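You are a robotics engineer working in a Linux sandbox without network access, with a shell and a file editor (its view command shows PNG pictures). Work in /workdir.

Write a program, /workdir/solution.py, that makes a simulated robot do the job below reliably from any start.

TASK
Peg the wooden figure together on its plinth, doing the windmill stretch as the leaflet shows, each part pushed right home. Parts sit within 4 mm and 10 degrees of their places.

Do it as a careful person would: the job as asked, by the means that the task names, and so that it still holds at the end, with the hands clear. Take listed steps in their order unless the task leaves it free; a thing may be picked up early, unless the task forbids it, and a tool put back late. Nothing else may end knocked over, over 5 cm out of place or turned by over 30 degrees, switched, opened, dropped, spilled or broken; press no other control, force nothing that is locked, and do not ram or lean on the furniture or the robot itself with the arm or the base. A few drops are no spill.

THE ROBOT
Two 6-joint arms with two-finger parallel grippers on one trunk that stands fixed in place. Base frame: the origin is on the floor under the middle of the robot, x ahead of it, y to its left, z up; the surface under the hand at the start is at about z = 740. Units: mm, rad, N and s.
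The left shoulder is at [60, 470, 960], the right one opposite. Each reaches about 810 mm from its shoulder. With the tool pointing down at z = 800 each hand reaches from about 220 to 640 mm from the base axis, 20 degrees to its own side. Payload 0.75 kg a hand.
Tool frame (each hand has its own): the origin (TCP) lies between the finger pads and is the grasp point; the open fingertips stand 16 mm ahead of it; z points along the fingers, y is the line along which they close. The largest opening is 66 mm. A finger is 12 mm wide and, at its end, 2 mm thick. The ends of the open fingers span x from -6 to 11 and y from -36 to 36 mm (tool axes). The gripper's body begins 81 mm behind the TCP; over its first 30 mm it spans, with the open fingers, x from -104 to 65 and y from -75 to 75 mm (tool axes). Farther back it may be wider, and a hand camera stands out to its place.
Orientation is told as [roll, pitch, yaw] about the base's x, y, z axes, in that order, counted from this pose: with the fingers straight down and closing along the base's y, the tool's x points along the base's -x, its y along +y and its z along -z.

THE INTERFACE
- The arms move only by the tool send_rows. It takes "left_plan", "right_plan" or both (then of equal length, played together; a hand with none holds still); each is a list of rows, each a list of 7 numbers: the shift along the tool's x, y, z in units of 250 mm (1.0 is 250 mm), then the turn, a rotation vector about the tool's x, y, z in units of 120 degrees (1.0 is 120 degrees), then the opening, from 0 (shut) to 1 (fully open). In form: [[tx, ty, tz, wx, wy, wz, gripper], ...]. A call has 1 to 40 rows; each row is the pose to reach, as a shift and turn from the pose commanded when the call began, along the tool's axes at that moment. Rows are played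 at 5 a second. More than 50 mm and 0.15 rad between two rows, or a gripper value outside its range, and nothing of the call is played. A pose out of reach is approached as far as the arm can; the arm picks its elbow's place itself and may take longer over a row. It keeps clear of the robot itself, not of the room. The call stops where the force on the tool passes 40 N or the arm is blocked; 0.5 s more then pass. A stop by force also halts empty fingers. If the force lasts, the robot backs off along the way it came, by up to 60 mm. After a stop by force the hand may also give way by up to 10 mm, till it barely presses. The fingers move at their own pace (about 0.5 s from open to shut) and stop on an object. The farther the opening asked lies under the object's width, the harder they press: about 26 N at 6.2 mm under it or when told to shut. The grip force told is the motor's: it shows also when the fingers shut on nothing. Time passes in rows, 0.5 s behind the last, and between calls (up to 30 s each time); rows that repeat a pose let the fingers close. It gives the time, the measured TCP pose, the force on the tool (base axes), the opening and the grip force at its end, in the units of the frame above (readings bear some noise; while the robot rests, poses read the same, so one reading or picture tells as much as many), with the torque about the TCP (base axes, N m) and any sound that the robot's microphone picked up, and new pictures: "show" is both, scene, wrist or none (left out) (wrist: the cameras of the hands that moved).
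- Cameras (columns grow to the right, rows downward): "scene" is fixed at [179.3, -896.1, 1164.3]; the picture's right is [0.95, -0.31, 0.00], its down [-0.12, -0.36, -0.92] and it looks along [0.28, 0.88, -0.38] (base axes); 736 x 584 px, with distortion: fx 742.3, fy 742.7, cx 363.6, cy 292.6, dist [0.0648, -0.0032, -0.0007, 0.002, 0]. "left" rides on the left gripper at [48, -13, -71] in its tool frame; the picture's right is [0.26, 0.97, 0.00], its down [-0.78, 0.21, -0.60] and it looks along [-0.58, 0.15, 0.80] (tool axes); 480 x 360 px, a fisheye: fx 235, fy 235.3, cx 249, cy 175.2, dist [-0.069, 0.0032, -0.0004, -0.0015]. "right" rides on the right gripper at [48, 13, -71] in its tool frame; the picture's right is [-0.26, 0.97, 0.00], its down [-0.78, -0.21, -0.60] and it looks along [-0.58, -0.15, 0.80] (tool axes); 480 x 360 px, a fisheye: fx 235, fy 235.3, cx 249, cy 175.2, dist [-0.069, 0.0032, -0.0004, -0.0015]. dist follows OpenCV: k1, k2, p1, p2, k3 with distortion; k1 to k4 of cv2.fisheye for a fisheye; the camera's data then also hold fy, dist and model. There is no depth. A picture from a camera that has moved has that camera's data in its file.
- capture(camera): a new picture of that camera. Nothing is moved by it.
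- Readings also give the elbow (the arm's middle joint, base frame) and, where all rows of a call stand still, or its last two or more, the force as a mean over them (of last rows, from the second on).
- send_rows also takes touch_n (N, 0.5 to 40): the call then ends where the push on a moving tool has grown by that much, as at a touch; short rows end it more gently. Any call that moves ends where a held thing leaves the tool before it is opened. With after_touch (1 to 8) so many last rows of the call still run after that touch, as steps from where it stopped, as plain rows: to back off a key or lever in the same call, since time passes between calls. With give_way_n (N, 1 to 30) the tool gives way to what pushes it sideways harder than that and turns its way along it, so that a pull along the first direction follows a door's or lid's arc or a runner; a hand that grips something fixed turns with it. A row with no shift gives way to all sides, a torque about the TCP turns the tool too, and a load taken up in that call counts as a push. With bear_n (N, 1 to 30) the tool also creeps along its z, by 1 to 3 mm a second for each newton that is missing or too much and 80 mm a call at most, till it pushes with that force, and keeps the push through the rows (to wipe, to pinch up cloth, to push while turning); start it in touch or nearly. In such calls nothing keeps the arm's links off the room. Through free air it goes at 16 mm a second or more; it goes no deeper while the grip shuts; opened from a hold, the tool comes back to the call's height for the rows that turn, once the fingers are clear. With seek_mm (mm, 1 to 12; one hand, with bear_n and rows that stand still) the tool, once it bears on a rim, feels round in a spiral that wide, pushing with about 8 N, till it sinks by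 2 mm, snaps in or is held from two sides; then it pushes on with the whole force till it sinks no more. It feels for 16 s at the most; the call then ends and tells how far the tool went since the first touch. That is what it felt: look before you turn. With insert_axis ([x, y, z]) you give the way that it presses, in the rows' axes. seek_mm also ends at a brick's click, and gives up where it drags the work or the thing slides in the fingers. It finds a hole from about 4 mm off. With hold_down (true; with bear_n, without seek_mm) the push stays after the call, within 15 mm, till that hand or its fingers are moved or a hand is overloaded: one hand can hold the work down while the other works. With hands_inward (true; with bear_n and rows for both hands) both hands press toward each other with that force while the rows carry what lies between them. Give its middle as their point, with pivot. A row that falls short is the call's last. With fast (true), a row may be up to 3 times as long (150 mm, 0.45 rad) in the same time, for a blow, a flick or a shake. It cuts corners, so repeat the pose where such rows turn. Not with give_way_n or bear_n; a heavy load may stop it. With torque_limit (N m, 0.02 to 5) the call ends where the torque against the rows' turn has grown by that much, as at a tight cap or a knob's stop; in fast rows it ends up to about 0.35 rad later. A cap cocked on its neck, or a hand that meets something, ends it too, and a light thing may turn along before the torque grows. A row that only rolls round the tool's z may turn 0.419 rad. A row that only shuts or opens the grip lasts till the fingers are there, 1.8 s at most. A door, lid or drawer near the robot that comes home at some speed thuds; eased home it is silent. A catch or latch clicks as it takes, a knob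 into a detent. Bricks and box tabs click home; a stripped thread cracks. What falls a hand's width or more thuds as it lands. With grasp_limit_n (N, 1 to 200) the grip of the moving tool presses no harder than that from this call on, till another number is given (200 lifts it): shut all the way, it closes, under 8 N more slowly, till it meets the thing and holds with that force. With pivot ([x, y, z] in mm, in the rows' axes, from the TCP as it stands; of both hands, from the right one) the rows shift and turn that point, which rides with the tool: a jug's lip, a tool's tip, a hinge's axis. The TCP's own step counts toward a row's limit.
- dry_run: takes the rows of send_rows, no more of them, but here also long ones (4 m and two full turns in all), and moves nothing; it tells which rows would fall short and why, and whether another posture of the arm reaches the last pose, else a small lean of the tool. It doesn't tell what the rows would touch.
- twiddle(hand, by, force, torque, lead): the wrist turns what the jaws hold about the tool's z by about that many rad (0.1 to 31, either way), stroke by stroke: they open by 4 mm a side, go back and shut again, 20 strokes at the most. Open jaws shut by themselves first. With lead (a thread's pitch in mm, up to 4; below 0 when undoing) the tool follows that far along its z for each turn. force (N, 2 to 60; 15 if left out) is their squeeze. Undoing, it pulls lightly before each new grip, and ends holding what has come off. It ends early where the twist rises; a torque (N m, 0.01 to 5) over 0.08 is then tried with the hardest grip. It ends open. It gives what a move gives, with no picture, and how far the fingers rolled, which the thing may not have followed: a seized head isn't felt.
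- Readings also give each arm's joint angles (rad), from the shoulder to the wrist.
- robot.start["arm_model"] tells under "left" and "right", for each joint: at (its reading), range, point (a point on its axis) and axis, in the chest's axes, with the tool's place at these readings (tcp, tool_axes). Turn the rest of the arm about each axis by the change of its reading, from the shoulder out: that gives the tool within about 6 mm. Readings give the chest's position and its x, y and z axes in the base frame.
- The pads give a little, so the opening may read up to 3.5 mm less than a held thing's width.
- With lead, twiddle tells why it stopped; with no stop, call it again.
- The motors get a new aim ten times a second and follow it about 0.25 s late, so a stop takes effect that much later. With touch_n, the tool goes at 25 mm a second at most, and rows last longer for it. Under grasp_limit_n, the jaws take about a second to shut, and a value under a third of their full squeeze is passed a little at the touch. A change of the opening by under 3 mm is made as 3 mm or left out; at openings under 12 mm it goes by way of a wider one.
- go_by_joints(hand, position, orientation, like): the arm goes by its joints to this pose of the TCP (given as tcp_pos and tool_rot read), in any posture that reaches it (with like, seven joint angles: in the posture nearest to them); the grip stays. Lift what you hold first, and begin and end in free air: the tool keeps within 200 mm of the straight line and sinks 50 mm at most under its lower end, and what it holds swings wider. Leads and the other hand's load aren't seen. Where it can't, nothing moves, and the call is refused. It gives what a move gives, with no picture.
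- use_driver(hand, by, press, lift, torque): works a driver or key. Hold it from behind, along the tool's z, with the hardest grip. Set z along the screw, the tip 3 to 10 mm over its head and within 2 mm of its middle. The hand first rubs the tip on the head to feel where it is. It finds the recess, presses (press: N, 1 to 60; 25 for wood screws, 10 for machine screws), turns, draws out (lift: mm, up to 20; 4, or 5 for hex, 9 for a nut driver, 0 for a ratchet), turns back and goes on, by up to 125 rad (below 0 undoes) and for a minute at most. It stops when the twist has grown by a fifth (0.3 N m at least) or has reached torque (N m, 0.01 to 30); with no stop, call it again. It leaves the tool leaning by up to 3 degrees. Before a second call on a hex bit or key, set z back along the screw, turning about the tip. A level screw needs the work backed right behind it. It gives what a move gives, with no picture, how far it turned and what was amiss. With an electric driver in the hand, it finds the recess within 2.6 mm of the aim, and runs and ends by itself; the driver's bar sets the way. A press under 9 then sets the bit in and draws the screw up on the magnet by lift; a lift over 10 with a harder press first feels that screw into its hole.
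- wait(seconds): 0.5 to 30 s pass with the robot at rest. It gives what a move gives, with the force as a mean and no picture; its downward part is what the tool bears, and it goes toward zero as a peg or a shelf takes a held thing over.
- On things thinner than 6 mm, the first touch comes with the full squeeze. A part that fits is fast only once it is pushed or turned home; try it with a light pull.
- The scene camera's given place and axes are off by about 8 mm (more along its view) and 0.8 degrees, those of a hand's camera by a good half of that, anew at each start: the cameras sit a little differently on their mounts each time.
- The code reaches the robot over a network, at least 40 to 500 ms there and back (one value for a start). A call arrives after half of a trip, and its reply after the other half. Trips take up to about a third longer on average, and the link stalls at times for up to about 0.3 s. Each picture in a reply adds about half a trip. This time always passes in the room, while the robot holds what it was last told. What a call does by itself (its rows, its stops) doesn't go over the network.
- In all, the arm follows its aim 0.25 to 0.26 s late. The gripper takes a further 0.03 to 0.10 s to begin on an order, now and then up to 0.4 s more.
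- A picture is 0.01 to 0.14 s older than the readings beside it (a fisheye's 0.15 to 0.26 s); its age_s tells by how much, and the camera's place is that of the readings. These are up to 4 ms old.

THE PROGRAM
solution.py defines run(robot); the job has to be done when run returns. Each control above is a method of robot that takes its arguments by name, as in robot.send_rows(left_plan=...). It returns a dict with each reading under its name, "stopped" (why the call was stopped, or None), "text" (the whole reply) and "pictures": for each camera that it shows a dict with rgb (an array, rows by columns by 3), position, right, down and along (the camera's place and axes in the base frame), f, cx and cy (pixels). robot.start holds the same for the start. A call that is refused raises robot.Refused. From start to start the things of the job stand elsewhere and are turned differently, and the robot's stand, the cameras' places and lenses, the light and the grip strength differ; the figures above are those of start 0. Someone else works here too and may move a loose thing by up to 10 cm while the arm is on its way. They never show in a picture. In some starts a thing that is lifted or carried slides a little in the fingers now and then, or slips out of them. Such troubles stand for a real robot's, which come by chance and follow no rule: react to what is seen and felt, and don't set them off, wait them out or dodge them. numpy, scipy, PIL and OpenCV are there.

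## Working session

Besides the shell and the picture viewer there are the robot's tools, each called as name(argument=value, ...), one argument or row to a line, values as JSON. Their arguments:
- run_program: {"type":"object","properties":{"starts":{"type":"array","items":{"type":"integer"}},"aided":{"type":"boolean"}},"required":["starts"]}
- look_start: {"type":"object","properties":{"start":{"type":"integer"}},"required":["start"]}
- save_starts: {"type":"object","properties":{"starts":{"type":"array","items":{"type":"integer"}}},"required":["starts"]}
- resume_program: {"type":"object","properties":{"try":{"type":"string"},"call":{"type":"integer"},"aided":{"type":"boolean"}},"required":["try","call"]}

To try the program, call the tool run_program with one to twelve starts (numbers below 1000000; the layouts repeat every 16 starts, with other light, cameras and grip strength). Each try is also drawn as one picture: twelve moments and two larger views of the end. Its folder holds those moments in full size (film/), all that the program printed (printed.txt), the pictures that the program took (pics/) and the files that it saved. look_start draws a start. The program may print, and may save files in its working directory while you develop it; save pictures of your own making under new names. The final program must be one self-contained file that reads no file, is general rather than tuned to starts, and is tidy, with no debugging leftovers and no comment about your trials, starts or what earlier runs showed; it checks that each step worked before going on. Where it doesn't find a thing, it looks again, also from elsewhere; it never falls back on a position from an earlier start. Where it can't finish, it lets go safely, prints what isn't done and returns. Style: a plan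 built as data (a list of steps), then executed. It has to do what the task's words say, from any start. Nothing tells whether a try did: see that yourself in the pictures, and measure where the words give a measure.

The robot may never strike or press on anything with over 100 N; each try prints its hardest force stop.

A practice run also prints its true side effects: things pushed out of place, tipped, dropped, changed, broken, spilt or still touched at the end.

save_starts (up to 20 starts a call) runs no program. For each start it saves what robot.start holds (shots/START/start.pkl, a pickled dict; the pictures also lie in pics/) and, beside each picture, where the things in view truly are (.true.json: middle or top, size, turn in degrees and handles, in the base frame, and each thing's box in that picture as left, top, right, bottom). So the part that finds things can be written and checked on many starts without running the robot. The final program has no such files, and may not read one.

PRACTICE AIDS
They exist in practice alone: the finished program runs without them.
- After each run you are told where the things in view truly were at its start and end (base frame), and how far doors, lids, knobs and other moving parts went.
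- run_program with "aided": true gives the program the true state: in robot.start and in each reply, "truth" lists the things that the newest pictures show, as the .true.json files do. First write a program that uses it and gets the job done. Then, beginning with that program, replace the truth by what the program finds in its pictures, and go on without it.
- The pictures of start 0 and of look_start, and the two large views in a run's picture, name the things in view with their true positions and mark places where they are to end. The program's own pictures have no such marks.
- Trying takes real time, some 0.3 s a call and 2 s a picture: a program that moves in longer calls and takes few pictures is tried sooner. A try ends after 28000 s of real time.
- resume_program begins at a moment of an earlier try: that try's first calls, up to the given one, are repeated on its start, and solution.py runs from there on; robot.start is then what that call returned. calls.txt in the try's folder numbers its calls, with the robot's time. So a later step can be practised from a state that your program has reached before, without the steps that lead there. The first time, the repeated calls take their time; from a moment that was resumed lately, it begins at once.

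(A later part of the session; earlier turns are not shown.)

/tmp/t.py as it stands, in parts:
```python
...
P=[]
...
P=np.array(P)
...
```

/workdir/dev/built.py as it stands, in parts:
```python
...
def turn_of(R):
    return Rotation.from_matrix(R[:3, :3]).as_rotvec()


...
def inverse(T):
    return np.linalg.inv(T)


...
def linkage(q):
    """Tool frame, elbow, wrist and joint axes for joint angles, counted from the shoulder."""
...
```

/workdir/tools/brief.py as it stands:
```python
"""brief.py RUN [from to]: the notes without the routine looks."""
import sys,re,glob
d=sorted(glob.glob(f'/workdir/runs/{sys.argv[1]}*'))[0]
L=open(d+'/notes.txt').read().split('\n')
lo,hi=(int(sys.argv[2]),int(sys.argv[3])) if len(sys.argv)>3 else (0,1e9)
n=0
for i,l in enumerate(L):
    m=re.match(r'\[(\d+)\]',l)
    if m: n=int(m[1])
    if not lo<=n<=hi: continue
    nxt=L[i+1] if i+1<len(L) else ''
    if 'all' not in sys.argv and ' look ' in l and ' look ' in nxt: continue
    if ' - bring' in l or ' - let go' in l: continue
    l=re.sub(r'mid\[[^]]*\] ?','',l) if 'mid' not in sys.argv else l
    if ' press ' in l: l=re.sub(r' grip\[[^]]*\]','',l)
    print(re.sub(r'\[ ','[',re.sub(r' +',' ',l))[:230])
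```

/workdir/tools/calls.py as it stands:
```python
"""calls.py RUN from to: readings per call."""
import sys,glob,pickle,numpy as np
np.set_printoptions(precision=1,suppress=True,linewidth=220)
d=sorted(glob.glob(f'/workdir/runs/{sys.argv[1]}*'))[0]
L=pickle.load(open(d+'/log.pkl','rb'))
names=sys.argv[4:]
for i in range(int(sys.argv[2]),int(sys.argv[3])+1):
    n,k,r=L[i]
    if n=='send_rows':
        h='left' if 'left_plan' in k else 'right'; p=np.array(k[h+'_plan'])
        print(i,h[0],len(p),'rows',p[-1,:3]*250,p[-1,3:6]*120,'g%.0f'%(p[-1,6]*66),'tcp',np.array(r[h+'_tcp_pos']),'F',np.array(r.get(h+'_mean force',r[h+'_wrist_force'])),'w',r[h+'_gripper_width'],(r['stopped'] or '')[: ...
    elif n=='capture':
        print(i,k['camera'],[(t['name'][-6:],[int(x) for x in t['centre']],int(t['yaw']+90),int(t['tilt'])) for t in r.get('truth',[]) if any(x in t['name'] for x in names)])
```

View /tmp/p.png

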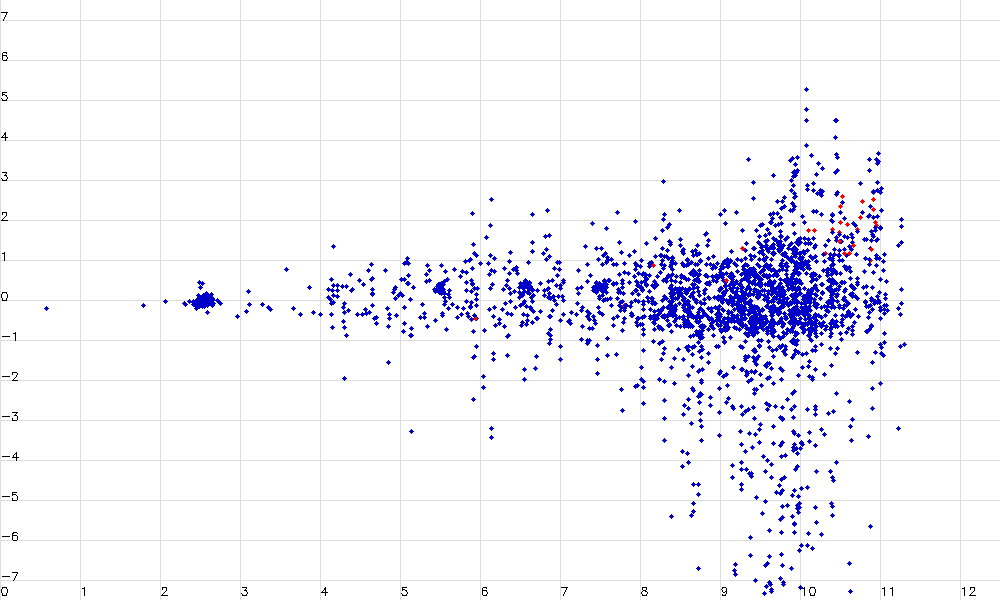

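```bash
cd /workdir; cat >> /tmp/t.py <<'E'
print()
for run,lo,hi in ((39,1,18),(39,623,633),(40,346,371),(38,488,499),(33,514,530),(34,402,408)):
    print(run,*['%d:%.1f+%.1f%s'%(p[4],p[0],p[1],'!'*int(p[2])) for p in P[(P[:,3]==run)&(P[:,4]>=lo)&(P[:,4]<=hi)] if p[0]>9.5])
for run in set(P[:,3]):
    Q=P[P[:,3]==run]; print(run,np.sort(Q[:,0]+Q[:,1])[-6:])
E
python3 /tmp/t.py | tail -15
```

```text
[ 10.02  -6.13   0.    33.   412.    -4.49] 16.146561398629544

39 8:9.7+0.7 1:11.0+3.5 2:11.0+3.4 3:11.0+2.1 4:11.0+2.9 5:11.0+2.7 6:11.0+3.5 7:11.0+1.9! 8:11.0+1.5 9:11.0+1.5 10:10.9+1.9! 11:10.9+1.7 12:10.9+1.8 13:10.9+2.5! 14:10.9+2.7 15:10.9+2.7 16:10.9+1.3! 17:10.9+1.5 18:10.9+1.7
39 623:11.0+2.8 624:11.0+2.2 625:11.0+2.7 626:11.0+3.7 628:10.9+1.0! 629:10.9+2.3 630:10.9+2.3! 631:10.9+2.1 632:10.8+2.1! 633:10.8+2.9
40 346:10.9+-0.1 347:10.9+1.0 348:10.9+2.1 349:10.9+3.2 350:10.9+2.1 351:10.9+3.5 353:10.8+2.5! 354:10.8+2.2 355:10.7+1.8! 356:10.7+1.7 357:10.7+1.4! 358:10.7+1.9 359:10.6+1.2! 360:10.6+1.3 361:10.6+1.9! 362:10.6+1.6 363:10.6+1.2! 364:10.6+2.0 365:10.5+2.6! 366:10.5+2.4 367:10.5+2.3! 368:10.5+2.2 369:10.5+1.5! 370:10.5+1.0 371:9.5+1.4
38 488:10.1+0.8 489:10.1+2.9 490:10.1+3.9 491:10.1+4.8 492:10.1+4.5 493:10.1+5.3 495:10.2+1.7! 496:10.2+1.5 497:10.1+1.7! 498:10.1+1.4
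33 514:10.5+1.1 515:10.5+2.7 516:10.5+4.5 517:10.4+3.2 518:10.4+4.1 519:10.4+4.5 521:10.5+1.9! 522:10.5+1.5 523:10.5+1.7! 524:10.5+1.6 525:10.4+1.8! 526:10.4+2.0 527:10.3+1.2! 528:10.3+1.4
34 402:10.5+3.6 403:10.5+3.2 404:10.5+3.6 405:10.5+2.6
32.0 [12.19 12.53 12.59 12.76 13.34 13.45]
33.0 [13.56 13.62 13.63 14.51 14.93 14.94]
34.0 [12.16 12.37 13.1  13.72 14.04 14.11]
36.0 [13.   13.01 13.09 13.1  13.15 13.34]
38.0 [12.82 12.95 13.96 14.57 14.85 15.34]
39.0 [13.81 13.92 14.39 14.45 14.48 14.64]
40.0 [12.98 13.12 13.25 13.77 14.11 14.38]
```

```bash
cd /workdir; cat > dev/raw.py <<'E'
r=tap.start; h='right' if r['right_grip_force']>10 else 'left'
def Q(r): return np.delete(r[h+'_joint angles'],2)*JOINT_SIGNS[h]
aim=Q(r)
def go(dq,n,label):
    global aim,r
    steps=inverse(linkage(aim)[0])@linkage(np.linspace(aim,aim+dq,n+1)[1:])[0]
    rows=[[*(s[:3,3]/250),*(turn_of(s)/np.radians(120)),0] for s in steps]
    q0=Q(r); t0=r['time']; r=tap.send_rows(**{h+'_plan':rows}); aim=aim+dq
    tap.say(label,'dq',(Q(r)-q0)[1:3]*1000,'lag %.0f'%((Q(r)-aim)[1]*1000),'tcp',r[h+'_tcp_pos'],'F',r[h+'_wrist_force'],'dt %.1f'%(r['time']-t0),(r['stopped'] or '')[:40])
    if r['stopped']: aim=Q(r)
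S=np.array([0,1.,0,0,0,0])
for i in range(12): go(-.015*S,2,'step')
go(0*S,5,'wait')
top=aim.copy()
for rate in (.005,.01,.02,.04):
    go(.12*S,6,'  down'); tap.wait(seconds=5)
    go(-.12*S,int(round(.12/rate)),'up %.3f'%rate); go(0*S,3,'  wait')
    if r['stopped'] or abs(aim[1]-top[1])>.03: break
E
```

```text
(no output)
```

resume_program(
  try="028_start33",
  call=513,
)

```text
start 33: the program ran to its end; ended at 763 s after 29 calls; force stops 0; side effects: fig trunk is still touched; picture: runs/030_start33/film.png
truly, at the start (base frame, mm): toy shoe middle [440.0, 51.0, 766.0], turned -77.0 degrees; toy shoe middle [373.0, -437.0, 764.0], turned 177.0 degrees; figure shin middle [458.0, 124.0, 787.0], turned 134.0 degrees; figure shin middle [588.0, -378.0, 787.0], turned 146.0 degrees; figure thigh middle [369.0, 9.0, 789.0], turned -180.0 degrees; figure thigh middle [692.0, -135.0, 789.0], turned 75.0 degrees; hip block middle [617.0, -291.0, 771.0], turned -36.0 degrees; pegged arm middle [650.0, 140.0, 821.0], turned -90.0 degrees; figure trunk middle [598.0, 50.0, 807.0], turned -90.0 degrees; wristband arm middle [660.0, -380.0, 813.0], turned -90.0 degrees; figure head middle [380.0, -282.0, 780.0], turned -76.0 degrees; weighted plinth middle [510.0, -125.0, 763.0], turned -90.0 degrees; figure kit board middle [535.0, -125.0, 778.0], turned -90.0 degrees; kneading disc middle [420.0, -525.0, 751.0], turned -90.0 degrees; kneading disc middle [538.0, -525.0, 751.0], turned -90.0 degrees; idler gear middle [645.0, -510.0, 750.0], turned -90.0 degrees
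truly, at the end (base frame, mm): toy shoe middle [552.0, -158.0, 784.0], turned -91.0 degrees; toy shoe middle [552.0, -92.0, 784.0], turned -90.0 degrees; figure shin middle [566.0, -158.0, 829.0], turned 142.0 degrees; figure shin middle [566.0, -92.0, 829.0], turned -154.0 degrees; figure thigh middle [566.0, -92.0, 897.0], turned -119.0 degrees; figure thigh middle [566.0, -158.0, 897.0], turned 100.0 degrees; hip block middle [566.0, -125.0, 949.0], turned 90.0 degrees; pegged arm middle [466.0, -125.0, 839.0], turned -168.0 degrees; figure trunk middle [598.0, 50.0, 814.0], turned -90.0 degrees; wristband arm middle [661.0, -381.0, 813.0], turned -90.0 degrees; figure head middle [381.0, -282.0, 780.0], turned -76.0 degrees; figure kit board middle [536.0, -125.0, 778.0], turned -90.0 degrees; weighted plinth middle [511.0, -125.0, 763.0], turned -90.0 degrees; figure leaflet middle [865.0, -104.0, 873.0], turned -81.0 degrees; kneading disc middle [420.0, -525.0, 751.0], turned -90.0 degrees; massage knob middle [391.0, -620.0, 753.0], turned 90.0 degrees
```

```bash
cd /workdir; cat runs/030*/notes.txt
```

```text
[1] step dq [0. 0.] lag 15 tcp [583.2, 61.3, 801.0] F [-1.9, 2.1, 0.2] dt 1.1 
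[2] step dq [0. 0.] lag 30 tcp [583.3, 61.3, 801.2] F [-0.5, -0.4, -4.1] dt 1.0 
[3] step dq [ 0. -1.] lag 45 tcp [583.4, 61.5, 801.4] F [2.5, -2.0, -6.0] dt 1.0 
[4] step dq [-2.  1.] lag 58 tcp [583.3, 61.6, 802.2] F [2.0, -2.5, -6.3] dt 1.0 
[5] step dq [-3.  2.] lag 70 tcp [583.4, 61.5, 803.2] F [3.1, -6.0, -7.1] dt 1.1 
[6] step dq [0. 2.] lag 85 tcp [582.7, 61.8, 802.9] F [1.4, -2.1, -8.0] dt 1.0 
[7] step dq [-2.  0.] lag 98 tcp [583.3, 61.7, 803.8] F [6.0, -8.1, -9.4] dt 1.0 
[8] step dq [ 0. -4.] lag 113 tcp [583.3, 61.6, 804.7] F [2.6, -3.8, -9.8] dt 1.0 
[9]    STOP stopped in row 2 (left hand): the arm was blocked; the commanded pose is now the measured one
[9] step dq [0. 2.] lag 128 tcp [583.3, 61.6, 804.9] F [0.7, -0.8, -2.8] dt 1.3 stopped in row 2 (left hand): the arm wa
[10] step dq [0. 0.] lag 15 tcp [582.4, 61.9, 804.3] F [0.3, -0.7, -3.8] dt 1.0 
[11] step dq [-2.  0.] lag 28 tcp [582.4, 61.9, 804.5] F [2.8, -2.6, -5.7] dt 1.1 
[12] step dq [0. 4.] lag 43 tcp [582.4, 62.0, 804.1] F [3.6, -4.2, -6.1] dt 1.0 
[13] wait dq [-2.  0.] lag 41 tcp [582.5, 61.9, 804.8] F [1.8, -2.5, -6.6] dt 1.6 
[14]   down dq [ 18. -11.] lag -61 tcp [583.5, 61.8, 800.0] F [-11.6, 8.4, 19.7] dt 1.8 
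[16] up 0.005 dq [-18.  11.] lag 41 tcp [582.9, 61.8, 804.5] F [2.4, -2.5, -5.7] dt 11.0 
[17]   wait dq [0. 0.] lag 41 tcp [583.0, 61.8, 805.0] F [3.5, -3.9, -5.5] dt 1.2 
[18]   down dq [ 19. -13.] lag -60 tcp [583.8, 61.7, 799.6] F [-11.7, 8.6, 19.8] dt 1.8 
[20] up 0.010 dq [-22.  16.] lag 38 tcp [582.6, 61.7, 806.9] F [5.1, -4.3, -6.2] dt 8.6 
[21]   wait dq [-2.  0.] lag 36 tcp [582.4, 61.9, 807.5] F [3.3, -4.8, -6.0] dt 1.2 
[22]   down dq [ 18. -10.] lag -66 tcp [583.1, 61.3, 802.2] F [-10.7, 6.7, 19.7] dt 1.8 
[24] up 0.020 dq [-13.   8.] lag 41 tcp [581.6, 61.3, 804.6] F [3.8, -5.1, -6.0] dt 7.4 
[25]   wait dq [-1.  4.] lag 40 tcp [581.9, 61.7, 805.6] F [4.1, -4.3, -6.1] dt 1.3 
[26]   down dq [ 15. -16.] lag -65 tcp [582.6, 61.2, 802.1] F [-13.9, 9.7, 21.3] dt 1.8 
[28] up 0.040 dq [-15.  14.] lag 40 tcp [582.0, 61.2, 806.2] F [3.4, -4.3, -7.4] dt 6.8 
[29]   wait dq [-2.  0.] lag 38 tcp [582.0, 61.3, 806.6] F [3.9, -4.6, -6.2] dt 1.2 
```

```bash
cd /workdir; cat > dev/raw.py <<'E'
r=tap.start; h='right' if r['right_grip_force']>10 else 'left'
def Q(r): return np.delete(r[h+'_joint angles'],2)*JOINT_SIGNS[h]
def moment(q,m=.27):
    T,e,w,_=linkage(q); u=np.array([np.cos(q[0]),np.sin(q[0]),0])
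    return 9.81e-3*u@(0.79*e*.74+.74*(e+(w-e)*.63)+.95*(w+T[:3,2]*90)+m*T[:3,3])
aim=Q(r)
def go(dq,n,label=None):
    global aim,r
    steps=inverse(linkage(aim)[0])@linkage(np.linspace(aim,aim+dq,n+1)[1:])[0]
    rows=[[*(s[:3,3]/250),*(turn_of(s)/np.radians(120)),0] for s in steps]
    q0=Q(r); t0=r['time']; r=tap.send_rows(**{h+'_plan':rows}); aim=aim+dq
    if label: tap.say(label,'M %.1f'%moment(Q(r)),'dq',(Q(r)-q0)[1:3]*1000,'lag %.0f'%((Q(r)-aim)[1]*1000),'tcp',r[h+'_tcp_pos'],'F',r[h+'_wrist_force'],(r['stopped'] or '')[:40])
    out='%.0f:%.0f(%.1f)%s'%((Q(r)-aim)[1]*1000,(q0-Q(r))[1]*1000,r[h+'_wrist_force'][2],'!'*bool(r['stopped']))
    if r['stopped']: aim=Q(r)
    return out
S,E,W=np.eye(6)[[1,2,4]]
def test():
    out=[]
    for i in range(8):
        out.append(go(-.015*S,2))
        if r['stopped']: break
    tap.say('TEST M %.1f'%moment(Q(r)),*out)
go(.04*S,2,'ease'); go(-.12*E,4,'elbow')
test()
for k in range(4):
    go(S*(Q(r)-aim)[1],3); go(.25*W+.1*E*(r[h+'_tcp_pos'][2]>930),4,'wrist'); test()
    if r[h+'_tcp_pos'][2]>960: go(.1*S,4)
E
```

```text
(no output)
```

resume_program(
  try="028_start39",
  call=627,
)

```text
start 39: the program ran to its end; ended at 997 s after 51 calls; force stops 0; side effects: fig trunk is still touched; fig trunk does not stay where it was left; picture: runs/031_start39/film.png
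truly, at the start (base frame, mm): toy shoe middle [378.0, 214.0, 766.0], turned 37.0 degrees; toy shoe middle [561.0, -332.0, 766.0], turned -174.0 degrees; figure shin middle [379.0, 143.0, 787.0], turned 56.0 degrees; figure shin middle [408.0, -206.0, 787.0], turned -30.0 degrees; figure thigh middle [357.0, 80.0, 789.0], turned -5.0 degrees; figure thigh middle [702.0, -349.0, 776.0], turned -104.0 degrees; hip block middle [613.0, -127.0, 771.0], turned -99.0 degrees; pegged arm middle [600.0, 190.0, 821.0], turned -90.0 degrees; figure trunk middle [548.0, 100.0, 807.0], turned -90.0 degrees; wristband arm middle [610.0, -330.0, 813.0], turned -90.0 degrees; figure head middle [355.0, -344.0, 780.0], turned 30.0 degrees; massage knob middle [341.0, -750.0, 753.0], turned 90.0 degrees; massage knob middle [341.0, -690.0, 753.0], turned 90.0 degrees; massage knob middle [341.0, -630.0, 753.0], turned 90.0 degrees; machine housing middle [461.0, -660.0, 765.0], turned -90.0 degrees; massage knob middle [341.0, -570.0, 753.0], turned 90.0 degrees
truly, at the end (base frame, mm): toy shoe middle [501.0, -107.0, 784.0], turned -91.0 degrees; toy shoe middle [501.0, -41.0, 784.0], turned -92.0 degrees; figure shin middle [515.0, -107.0, 829.0], turned 43.0 degrees; figure shin middle [515.0, -41.0, 829.0], turned 52.0 degrees; figure thigh middle [515.0, -41.0, 897.0], turned -69.0 degrees; figure thigh middle [516.0, -107.0, 897.0], turned -40.0 degrees; hip block middle [515.0, -74.0, 949.0], turned -90.0 degrees; pegged arm middle [415.0, -75.0, 839.0], turned -49.0 degrees; figure trunk middle [345.0, -58.0, 913.0], turned -29.0 degrees; wristband arm middle [337.0, 90.0, 813.0], turned -17.0 degrees; figure head middle [355.0, -344.0, 780.0], turned 30.0 degrees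; weighted plinth middle [460.0, -75.0, 763.0], turned -90.0 degrees; figure kit board middle [485.0, -75.0, 778.0], turned -90.0 degrees
```

```bash
cd /workdir; cat runs/031*/notes.txt;  python3 tools/calls.py 028_start33 520 532 trunk board | cut -c1-180
```

```text
[1] ease M 12.7 dq [ 0. -7.] lag -40 tcp [450.7, 66.3, 811.7] F [1.3, 1.7, -2.8] 
[2] elbow M 13.0 dq [  16. -133.] lag -24 tcp [464.7, 85.6, 850.1] F [1.3, 3.2, -3.7] 
[9]    STOP stopped in row 2 (right hand): the arm was blocked; the commanded pose is now the measured one
[9] TEST M 12.9 -8:-1(-3.1) -0:7(-4.3) 19:-4(-4.7) 27:7(-5.9) 44:-2(-6.2) 57:2(-7.5) 67:5(-2.8)!
[11] wrist M 12.6 dq [0. 7.] lag 0 tcp [436.5, 48.2, 830.9] F [1.6, 3.2, -3.5] 
[19] TEST M 12.6 18:-3(-4.2) 31:2(-3.6) 36:10(-3.9) 53:-2(-5.2) 40:28(-3.6) 49:6(-6.4) 49:15(-3.3) 57:7(-4.8)
[21] wrist M 12.2 dq [-2.  5.] lag -4 tcp [412.1, 15.8, 867.5] F [0.9, 0.6, -2.0] 
[29] TEST M 12.1 11:0(-4.1) 28:-2(-4.7) 39:4(-4.0) 49:5(-4.5) 40:24(-3.1) 37:18(-2.9) 31:21(-2.5) 31:15(-2.7)
[31] wrist M 11.7 dq [  5. -25.] lag 5 tcp [385.5, -20.2, 919.8] F [-3.2, -4.4, -4.1] 
[39] TEST M 11.5 20:0(-4.5) 33:2(-3.6) 41:7(-4.8) 51:5(-6.0) 49:17(-5.3) 32:32(-1.0) 35:12(-4.7) 38:12(-3.9)
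[42] wrist M 11.2 dq [-10.  89.] lag -8 tcp [348.6, -69.5, 925.8] F [0.9, 0.9, -2.2] 
[50] TEST M 11.0 8:-1(-5.5) 23:0(-2.6) 38:0(-5.9) 38:15(-4.1) 30:23(-1.9) 36:9(-5.2) 23:28(-2.2) 28:10(-3.5)
520 left [(' trunk', [594, 53, 809], 1, 0), (' board', [533, -123, 778], 0, 0)]
521 l 22 rows [  99.8  -27.6 -125.8] [-2.1 31.3  2.4] g0 tcp [577.3  69.  815.3] F [ 0.3 -2.2 -3.3] w 64.4 stopped in row 5 (left hand): the arm was blocked;
522 l 2 rows [-0.  0.  0.] [ 0. -0. -0.] g0 tcp [576.9  69.1 814.8] F [ 1.1 -1.3 -2.5] w 64.4 
523 l 29 rows [ 50.9  11.5 -67.7] [28.1 25.6 30.2] g0 tcp [560.8  68.1 824.3] F [ 0.3 -2.2 -3. ] w 64.4 stopped in row 6 (left hand): the arm was blocked;
524 l 2 rows [-0.  0.  0.] [ 0. -0. -0.] g0 tcp [561.   68.4 824. ] F [ 0.8 -1.6 -2.8] w 64.4 
525 l 27 rows [ 51.2   9.1 -46.3] [31.5 20.1 27.4] g0 tcp [537.3  70.4 816.6] F [-0.3  0.3 -2.7] w 64.4 stopped in row 5 (left hand): the arm was blocked;
526 l 2 rows [0. 0. 0.] [-0.  0.  0.] g0 tcp [538.5  70.4 816.7] F [-1.1  0.4 -2.9] w 64.4 
527 l 30 rows [ 33.5   4.6 -34.6] [34.1 14.5 24.8] g0 tcp [509.7  66.1 840.7] F [ 2.3 -2.5 -2.5] w 64.4 stopped in row 6 (left hand): the arm was blocked;
528 l 2 rows [ 0.  0. -0.] [-0. -0.  0.] g0 tcp [510.6  66.3 840.1] F [ 1.3 -2.1 -2.6] w 64.4 
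529 l 28 rows [26.9  0.8  4.4] [36.9  9.1 21.5] g0 tcp [493.3  74.1 828.6] F [ 0.7 -0.6 -2.1] w 64.4 
530 left [(' trunk', [505, 59, 821], -40, 26), (' board', [532, -123, 778], 1, 0)]
531 scene [(' trunk', [505, 59, 821], -40, 26), (' board', [532, -123, 778], 1, 0)]
532 l 5 rows [-0.6 -5.3 13.2] [1.4 2.2 0.4] g0 tcp [492.3  67.9 814.2] F [-4.   4.1 -2.3] w 64.4 
```

```bash
cd /workdir; rm dev/raw.py; python3 tools/brief.py 028_start32 99 118 all | cut -c1-190;  python3 tools/calls.py 028_start32 105 114 shoe | cut -c1-180; python3 tools/brief.py 028_start36 72 90 all | cut -c1-190;  python3 tools/calls.py 028_start36 73 83 shoe | cut -c1-180
```

```text
[99] look 
[99] == take shoe right tilt 30 flip at (-2, 0, 16.5) t=161 -> seat
[101] look 71/73 shoe tilt0.1 true [552 -172 766] yaw12 tilt0 foot749 
[103] look 76/81 shoe tilt0.0 true [552 -172 766] yaw12 tilt0 foot749 
[105] look 79/83 shoe tilt0.1 true [552 -172 766] yaw12 tilt0 foot749 
[108] look 47/59 shoe grip[-1. 0. -0.9 0.5 -0. 0.6] true [553 -172 767] yaw12 tilt0 foot749 
[108] holds 27.9 grip [24.9, 25.3]
[111] STOP stopped in row 7 (right hand): the held thing left the tool; the commanded pose is now the measured one
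[111] TROUBLE the right arm was stopped on its way
[116] look 
[116] find shoe 1.17 1 views [543.2 -176.5 767.3] tilt 0 true [542 -178 766] yaw6 tilt0 foot749
[116] == take shoe right tilt 15 flip at (-2, 0, 16.5) t=195 -> seat
105 right [('y shoe', [552, -172, 766], 12, 0), ('y shoe', [451, -92, 784], 0, 0)]
106 r 2 rows [ 0. -0.  0.] [0. 0. 0.] g0 tcp [ 556.9 -153.1  770.1] F [-2.6 -2.1  1.3] w 27.9 
107 r 2 rows [ 0. -0. -0.] [-0.  0. -0.] g0 tcp [ 557.  -153.   770.1] F [-1.8 -1.3  1.1] w 27.9 
108 right [('y shoe', [553, -172, 767], 12, 0), ('y shoe', [451, -92, 784], 0, 0)]
109 r 5 rows [ 12.5   1.9 -19.7] [0.1 0.8 0.7] g0 tcp [ 554.8 -154.4  772.8] F [ 3.9  3.2 -2.6] w 27.9 
110 r 3 rows [ 5.5 -0.3 -4.9] [0.2 0.6 0.2] g0 tcp [ 554.3 -154.6  778. ] F [ 2.3  1.9 -2.4] w 27.9 
111 r 7 rows [ 14.8   1.1 -17.1] [-0.2  0.3  0.1] g0 tcp [ 555.8 -154.6  798.1] F [-0.9 -1.4 -1.9] w 0.0 stopped in row 7 (right hand): the held thing left
112 r 2 rows [ 0.  0. -0.] [-0. -0.  0.] g0 tcp [ 555.7 -154.6  798. ] F [ 0.4  0.2 -0.3] w 0.0 
113 r 2 rows [-0.  0.  0.] [ 0. -0.  0.] g24 tcp [ 555.7 -154.7  798. ] F [ 0.1  0.3 -0.1] w 24.0 
114 r 40 rows [ -71.8  225.1 -306.1] [-28.5  -3.6 128.1] g24 tcp [ 403.8 -419.7 1029.7] F [3.9 0.7 1.2] w 24.0 
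[73] look 67/74 shoe tilt0.3 true [525 -332 766] yaw-47 tilt0 foot749 BAD plinth:25/90
[73] look 67/75 shoe tilt0.2 true [525 -332 766] yaw-47 tilt0 foot749 BAD plinth:24/92
[73] look 67/74 shoe tilt0.3 true [525 -332 766] yaw-47 tilt0 foot749 BAD plinth:25/90
[73] RECONSIDER plinth [0. -0. -0.] 0.28 90
[76] look 51/62 shoe grip[-1.3 0.3 0.9 -0.3 -0.3 0.3] true [528 -329 768] yaw-47 tilt1 foot749 BAD plinth:18/73
[76] look 50/62 shoe grip[-1.3 0.3 0.9 -0.3 -0.3 0.3] true [528 -329 768] yaw-47 tilt1 foot749 
[76] look 50/62 shoe grip[-1.3 0.3 0.9 -0.3 -0.3 0.3] true [528 -329 768] yaw-47 tilt1 foot749 BAD plinth:18/73
[76] RECONSIDER plinth [0. -0. 0.] 0.25 73
[76] holds 28.3 grip [22.9, 23.2]
[79] look 55/61 shoe grip[-1.3 0.2 0.9 -0.3 -0.1 0.6] true [527 -331 798] yaw-47 tilt1 foot781 BAD plinth:38/136
[79] look 54/60 shoe grip[-1.4 0.2 0.9 -0.4 -0.1 0.6] true [527 -331 798] yaw-47 tilt1 foot781 
[79] look 55/61 shoe grip[-1.3 0.2 0.9 -0.3 -0.1 0.6] true [527 -331 798] yaw-47 tilt1 foot781 BAD plinth:38/136
[79] RECONSIDER plinth [0. 0. 0.] 0.28 136
[80] STOP stopped in row 7 (right hand): the held thing left the tool; the commanded pose is now the measured one
[80] TROUBLE the right arm was stopped on its way
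[84] look 
[84] find shoe 0.40 1 views [290.4 -478.3 749.9] tilt 151 true [509 -351 764] yaw120 tilt90 foot748
[84] find shoe 1.08 1 views [488.4 -361.5 781.6] tilt 86 true [509 -351 764] yaw120 tilt90 foot748
[86] look 
[86] find shoe 0.64 2 views [677.5 -51.5 751.3] tilt 115 true [501 -92 784] yaw-2 tilt0 foot767
[88] look 
[88] find shoe 0.49 3 views [749.3 -7.2 756.8] tilt 117 true [501 -92 784] yaw-2 tilt0 foot767
[90] look 
[90] find shoe 1.58 4 views [508.1 -347.8 764.2] tilt 87 true [509 -351 764] yaw120 tilt90 foot748
[90] plan shoe 26 2 legs 1s
[90] == take shoe right tilt 60 at (0, 0, 32.2) t=148 -> [486.9 -316.5 748.8]
73 right [('y shoe', [501, -92, 784], -2, 0), ('y shoe', [525, -332, 766], -47, 0)]
74 r 2 rows [ 0.  0. -0.] [ 0.  0. -0.] g0 tcp [ 533.9 -333.3  770.6] F [ 1.   0.8 -0.2] w 28.3 
75 r 2 rows [ 0.  0. -0.] [-0.  0.  0.] g0 tcp [ 534.1 -333.3  770.9] F [ 0.9  0.4 -0.1] w 28.3 
76 right [('y shoe', [501, -92, 784], -2, 0), ('y shoe', [528, -329, 768], -47, 1)]
77 r 5 rows [ 0.8  1.1 -7.6] [-0.3 -0.4  0.3] g0 tcp [ 532.6 -334.9  776.7] F [ 0.2  0.1 -2.1] w 28.3 
78 r 7 rows [  5.2  -1.3 -23.7] [ 0.1  0.  -0.2] g0 tcp [ 533.8 -334.7  801.7] F [ 1.7 -0.5 -1.8] w 28.3 
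79 right [('y shoe', [501, -92, 784], -2, 0), ('y shoe', [527, -331, 798], -47, 1)]
80 r 28 rows [-133.7 -108.2  -38.6] [ 10.3  -1.2 -45.5] g0 tcp [ 538.8 -335.   945.7] F [-0.4 -0.6 -1.9] w 0.0 stopped in row 7 (right hand): the held thing left
81 r 2 rows [0. 0. 0.] [-0.  0.  0.] g0 tcp [ 539.  -335.5  946.1] F [-0.  -0.5 -0.6] w 0.0 
82 r 2 rows [ 0.  0. -0.] [ 0.  0. -0.] g24 tcp [ 538.5 -335.4  946.2] F [-2.1 -1.  -1. ] w 24.1 
83 r 24 rows [ -38.   272.6 -199.1] [-17.7  -9.6 133.1] g24 tcp [ 288.5 -472.  1127.7] F [2.4 0.1 1.4] w 24.1 
```

```bash
cd /workdir; python3 tools/brief.py 028_start32 560 578 all | cut -c1-190;  python3 tools/calls.py 028_start32 562 573 trunk | cut -c1-180; python3 tools/brief.py 028_start36 561 581 all | cut -c1-190;  python3 tools/calls.py 028_start36 561 573 trunk | cut -c1-180;  python3 tools/brief.py 028_start39 774 786 all | cut -c1-190;  python3 tools/calls.py 028_start39 774 784 head | cut -c1-180
```

```text
[561] look 98/146 trunk tilt29.6 true [351 12 789] yaw40 tilt29 foot696 
[564] look 108/146 trunk grip[0.5 -0.1 -1. -0.2 -0. -0. ] true [350 12 789] yaw40 tilt29 foot697 
[564] holds 64.9 grip [24.8, 24.8]
[568] look 111/145 trunk grip[0.7 -0.2 -1.1 -0.2 -0. -0.1] true [347 8 811] yaw40 tilt30 foot718 
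[569] STOP stopped in row 15 (right hand): the held thing left the tool; the commanded pose is now the measured one
[569] TEXT ['heard: thud']
[569] TROUBLE the right arm was stopped on its way
[573] look 
[573] find trunk 0.78 1 views [293.5 -33.6 798.5] tilt 173 true [315 -7 783] yaw124 tilt82 foot722
[573] find trunk 0.82 1 views [305.7 -19.2 791.9] tilt 89 true [315 -7 783] yaw124 tilt82 foot722
[575] look 
[575] find trunk 0.91 2 views [292.6 -9.7 796.5] tilt 172 true [315 -7 783] yaw124 tilt82 foot722
[577] look 
[577] find trunk 1.51 3 views [315.2 -4.1 784.5] tilt 82 true [315 -7 783] yaw124 tilt82 foot722
[577] plan trunk inf 0 legs 1s
[577] plan trunk inf 0 legs 1s
[577] plan trunk inf 0 legs 1s
[577] TROUBLE there is no way to carry the trunk
562 r 2 rows [0. 0. 0.] [-0.  0.  0.] g0 tcp [337.8  14.2 797.6] F [ 1.3  1.7 -0.1] w 64.9 
563 r 2 rows [ 0. -0.  0.] [0. 0. 0.] g0 tcp [337.8  14.3 797.7] F [0.6 1.2 0.1] w 64.9 
564 right [(' trunk', [350, 12, 789], 40, 29)]
565 r 5 rows [ -5.4   0.1 -12.1] [-0.1 -0.6  0.2] g0 tcp [336.7  13.1 798.2] F [ 1.   2.2 -1.2] w 64.9 
566 r 3 rows [-2.6  0.1 -6.4] [-0.2 -0.6  0.1] g0 tcp [337.   13.5 803.7] F [ 0.8  2.  -5.1] w 64.9 
567 r 7 rows [ -1.1  -2.2 -17.3] [0.4 0.6 0.1] g0 tcp [335.6  10.3 819.3] F [ 0.2  0.1 -5.7] w 64.9 
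568 right [(' trunk', [347, 8, 811], 40, 30)]
569 r 24 rows [  26.8 -134.9 -161.8] [ 15.1 -26.9  37.2] g0 tcp [ 371.5  -68.  1041.6] F [-0.1  1.5  0.6] w 0.0 stopped in row 15 (right hand): the held thing lef
570 r 2 rows [-0.  0. -0.] [-0. -0. -0.] g0 tcp [ 371.4  -68.  1041.5] F [0.7 0.9 0.7] w 0.0 
571 r 2 rows [ 0.  0. -0.] [-0. -0. -0.] g24 tcp [ 371.4  -68.  1041.4] F [0.9 1.  0.8] w 24.0 
572 r 19 rows [ 179.5 -376.7  -41.8] [ 0.6 27.6 11.7] g24 tcp [ 290.6 -478.3 1034.9] F [3.1 0.3 1.1] w 24.0 
573 scene [(' trunk', [315, -7, 783], 124, 82)]
[563] look 90/139 trunk grip[0.5 0.2 0.7 0.4 0.5 0.6] true [396 34 789] yaw41 tilt29 foot697 
[563] holds 64.7 grip [23.3, 23.2]
[568] look 98/138 trunk grip[0.6 0.1 1. 0.7 0.2 0.8] true [394 31 808] yaw41 tilt30 foot714 
[569] STOP stopped in row 8 (right hand): the held thing left the tool; the commanded pose is now the measured one
[569] TEXT ['heard: thud']
[569] TROUBLE the right arm was stopped on its way
[573] look 
[573] find trunk 0.75 1 views [363.4 3.3 805.1] tilt 157 true [386 24 789] yaw42 tilt29 foot697
[573] find trunk 0.75 1 views [355.3 -9.1 810.7] tilt 159 true [386 24 789] yaw42 tilt29 foot697
[575] look 
[575] find trunk 1.08 2 views [383.4 28.1 787.8] tilt 30 true [386 24 789] yaw42 tilt29 foot697
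[578] look 
[578] find trunk 0.77 3 views [376.7 22.7 800.2] tilt 172 true [386 24 789] yaw42 tilt29 foot697
[581] look 
[581] find trunk 1.24 4 views [383.7 28.2 788.4] tilt 29 true [386 24 789] yaw42 tilt29 foot697
[581] == take trunk right tilt 35 at (33, 0, 50) t=807 -> seat
561 r 2 rows [-0.  0.  0.] [ 0. -0.  0.] g0 tcp [381.3  29.4 801.1] F [-2.8 -3.9  1.5] w 64.7 
562 r 2 rows [-0. -0.  0.] [-0.  0.  0.] g0 tcp [381.3  29.5 801.1] F [-2.8 -3.4  3.5] w 64.7 
563 right [(' trunk', [396, 34, 789], 41, 29)]
564 r 5 rows [-12.1   0.5 -26.8] [-0.3 -1.7  0.1] g0 tcp [380.5  27.7 801.8] F [ 0.7  1.9 -4.9] w 64.7 
565 r 3 rows [-3.7  0.3 -6.4] [-0.2 -0.7  0.1] g0 tcp [380.6  27.4 804.3] F [ 0.6  1.5 -5.8] w 64.7 
566 r 3 rows [-3.7  0.3 -6.4] [-0.2 -0.7  0.1] g0 tcp [381.4  28.6 811.9] F [ 0.2  0.6 -5.6] w 64.7 
567 r 7 rows [  0.6   1.1 -10.5] [ 0.2  1.3 -0.3] g0 tcp [379.6  26.5 820.2] F [ 0.9  0.4 -5.5] w 64.7 
568 right [(' trunk', [394, 31, 808], 41, 30)]
569 r 24 rows [  24.7 -147.3 -168.1] [ 22.8 -25.9  34.2] g0 tcp [358.2   9.1 987.1] F [ 0.5  1.1 -0.9] w 0.0 stopped in row 8 (right hand): the held thing left
570 r 2 rows [ 0. -0.  0.] [-0.  0.  0.] g0 tcp [358.4   9.1 987.5] F [-0.5 -0.9 -0.6] w 0.0 
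571 r 2 rows [0. 0. 0.] [-0. -0. -0.] g24 tcp [358.2   9.2 987.5] F [-0.1 -0.1  0. ] w 24.1 
572 r 22 rows [ 335.2 -290.4 -243. ] [ 5.2 15.  41.2] g24 tcp [ 290.9 -472.9 1125.5] F [ 2.3 -0.1  1.1] w 24.1 
573 scene [(' trunk', [386, 24, 789], 42, 29)]
[776] look 30/57 head grip[-0.7 -0.8 1. 0.9 -0.3 0.1] true [355 -343 780] yaw120 tilt0 foot749 
[776] holds 40.6 grip [28.9, 28.7]
[779] look 31/57 head grip[-0.7 -0.8 -0.2 1.3 -1.2 -0.2] true [356 -342 812] yaw120 tilt1 foot781 
[780] STOP stopped in row 29 (right hand): the held thing left the tool; the commanded pose is now the measured one
[780] TEXT ['heard: thud']
[780] TROUBLE the right arm was stopped on its way
[784] look 
[784] find head 0.93 1 views [318.4 -248.7 769. ] tilt 89 true [322 -262 768] yaw111 tilt104 foot733
[784] find head 0.88 1 views [317.9 -251.2 768.2] tilt 95 true [322 -262 768] yaw111 tilt104 foot733
[786] look 
[786] find head 1.26 2 views [327.3 -258.4 766.1] tilt 102 true [322 -262 768] yaw111 tilt104 foot733
[786] == take head right tilt 90 at (0, 0, 26) t=1210 -> seat
774 r 2 rows [-0.  0. -0.] [-0.  0. -0.] g0 tcp [ 358.3 -351.8  780.1] F [ 1.5  1.2 -0.5] w 40.6 
775 r 2 rows [ 0. -0.  0.] [ 0.  0. -0.] g0 tcp [ 358.3 -351.9  780.2] F [1.9 1.5 0.2] w 40.6 
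776 right [('e head', [355, -343, 780], 120, 0)]
777 r 5 rows [-4.1 -1.9 -6.9] [ 0.5 -0.  -0.3] g0 tcp [ 355.6 -352.4  787.1] F [ 1.   0.9 -2.4] w 40.6 
778 r 7 rows [ -9.7   4.4 -24.5] [-0.6  0.6  0.3] g0 tcp [ 358.9 -350.4  811.9] F [-1.   0.4 -2.5] w 40.6 
779 right [('e head', [356, -342, 812], 120, 1)]
780 r 40 rows [  65.2    7.4 -243.5] [ -19.7  -65.2 -162.7] g0 tcp [ 380.6 -253.2  997. ] F [ 0.3 -1.3  1.4] w 0.0 stopped in row 29 (right hand): the held thing lef
781 r 2 rows [-0.  0. -0.] [-0. -0. -0.] g0 tcp [ 380.6 -252.9  996.8] F [-0.3 -0.4  0.2] w 0.0 
782 r 2 rows [ 0.  0. -0.] [ 0.  0. -0.] g24 tcp [ 380.6 -252.9  996.8] F [-0.4 -0.2 -0.5] w 23.9 
783 r 13 rows [ 169.7 -170.     7.1] [-30.9  22.6  22.4] g24 tcp [ 286.1 -468.1 1041.8] F [2.4 0.2 0.7] w 23.9 
784 scene [('e head', [322, -262, 768], 111, 104)]
```

```bash
cd /workdir; python3 tools/brief.py 028_start35 0 30 all | cut -c1-170 | head -50; cd runs/028_start35/ov; ls | head -14
```

```text
[1] look 
[2] look 
[2] look 
[5] look BAD board:32/259
[5] look BAD board:41/252
[5] look BAD board:32/259
[5] RECONSIDER board [-0. 0. -0.] 0.12 259
[7] look 
[9] look 
[12] look BAD board:16/309 plinth:18/164
[12] look BAD board:35/312 plinth:28/156
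[12] RECONSIDER board [6.6 -6. 2.7] 0.11 312
[12] look BAD board:37/308 plinth:33/151
[12] look BAD board:43/285 plinth:25/158
[12] RECONSIDER plinth [0.5 0.5 0. ] 0.16 158
[14] look BAD board:36/300 plinth:2/148
[14] look BAD board:27/297 plinth:8/151
[14] look BAD board:36/298 plinth:2/148
[14] RECONSIDER board [0. 0. 0.] 0.12 298
[14] look BAD board:30/300 plinth:29/173
[14] RECONSIDER plinth [6.3 -13.6 0.3] 0.17 173
[16] look BAD board:20/271 plinth:58/252
[16] look BAD board:25/260
[16] RECONSIDER board [-17.6 10. 0.2] 0.10 260
[18] look 
[18] find trunk 0.83 7 views [599.6 49.5 807.4] tilt 0 true [598 50 807] yaw0 tilt0 foot749
[18] find hip block 0.42 7 views [549.9 -526.8 763.6] tilt 7 true [668 -153 771] yaw180 tilt0 foot749
[18] find pegged arm 0.47 7 views [329.6 -480.1 755.5] tilt 94 true [650 140 821] yaw0 tilt0 foot749
[18] find wristband arm 0.47 7 views [337.4 -559.3 769.9] tilt 72 true [660 -380 813] yaw0 tilt0 foot749
[18] find thigh 0.53 7 views [545.7 -505.3 756. ] tilt 85 true [686 -273 789] yaw125 tilt0 foot749
[18] find thigh 0.50 7 views [528.6 -519.8 756.1] tilt 89 true [686 -273 789] yaw125 tilt0 foot749
[18] find shin 0.98 7 views [392.1 149. 788.8] tilt 6 true [391 148 787] yaw18 tilt0 foot749
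[18] find shin 1.02 7 views [393.3 149.4 790.2] tilt 10 true [391 148 787] yaw18 tilt0 foot749
[18] find head 0.46 7 views [325.6 217. 761. ] tilt 91 true [458 -281 780] yaw24 tilt0 foot749
[18] find shoe 0.31 7 views [744.4 320.2 762.6] tilt 118 true [428 56 766] yaw76 tilt0 foot749
[18] find shoe 0.32 7 views [743.8 315.9 761.5] tilt 113 true [428 56 766] yaw76 tilt0 foot749
[18] find trunk 0.83 7 views [599.6 49.4 807.4] tilt 0 true [598 50 807] yaw0 tilt0 foot749
[20] look BAD board:64/223
[20] look BAD board:64/225
[20] look BAD board:64/223
[20] RECONSIDER board [-0. -0. -0.] 0.29 223
[20] find trunk 0.85 8 views [610.2 49.5 807.1] tilt 0 true [598 50 807] yaw0 tilt0 foot749
[22] look 
[22] find trunk 0.92 9 views [610.7 50.1 807.4] tilt 0 true [598 50 807] yaw0 tilt0 foot749
[22] find hip block 0.61 9 views [685.5 -150.9 771.4] tilt 0 true [668 -153 771] yaw180 tilt0 foot749
[25] look BAD board:14/164
[25] look 
[25] RECONSIDER board [-10.6 -6.7 3.9] 0.39 176
[25] find hip block 0.59 10 views [685.4 -150.8 771.7] tilt 0 true [668 -153 771] yaw180 tilt0 foot749
[27] look BAD board:1/243 plinth:31/173 trunk:3/59
001_0.jpg
002_0.jpg
002_1.jpg
002_2.jpg
005_0.jpg
007_0.jpg
009_0.jpg
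012_0.jpg
014_0.jpg
016_0.jpg
018_0.jpg
020_0.jpg
022_0.jpg
025_0.jpg
```

```bash
cd /workdir/runs/028_start35/ov; python3 - <<'E'
import cv2,numpy as np
fs=['002_0','002_1','002_2','005_0','009_0','012_0']
ims=[cv2.resize(cv2.imread(f+'.jpg'),(640,480),interpolation=cv2.INTER_AREA) for f in fs]
cv2.imwrite('/tmp/m.png',np.vstack([np.hstack(ims[:3]),np.hstack(ims[3:])]))
E
```

```text
(no output)
```

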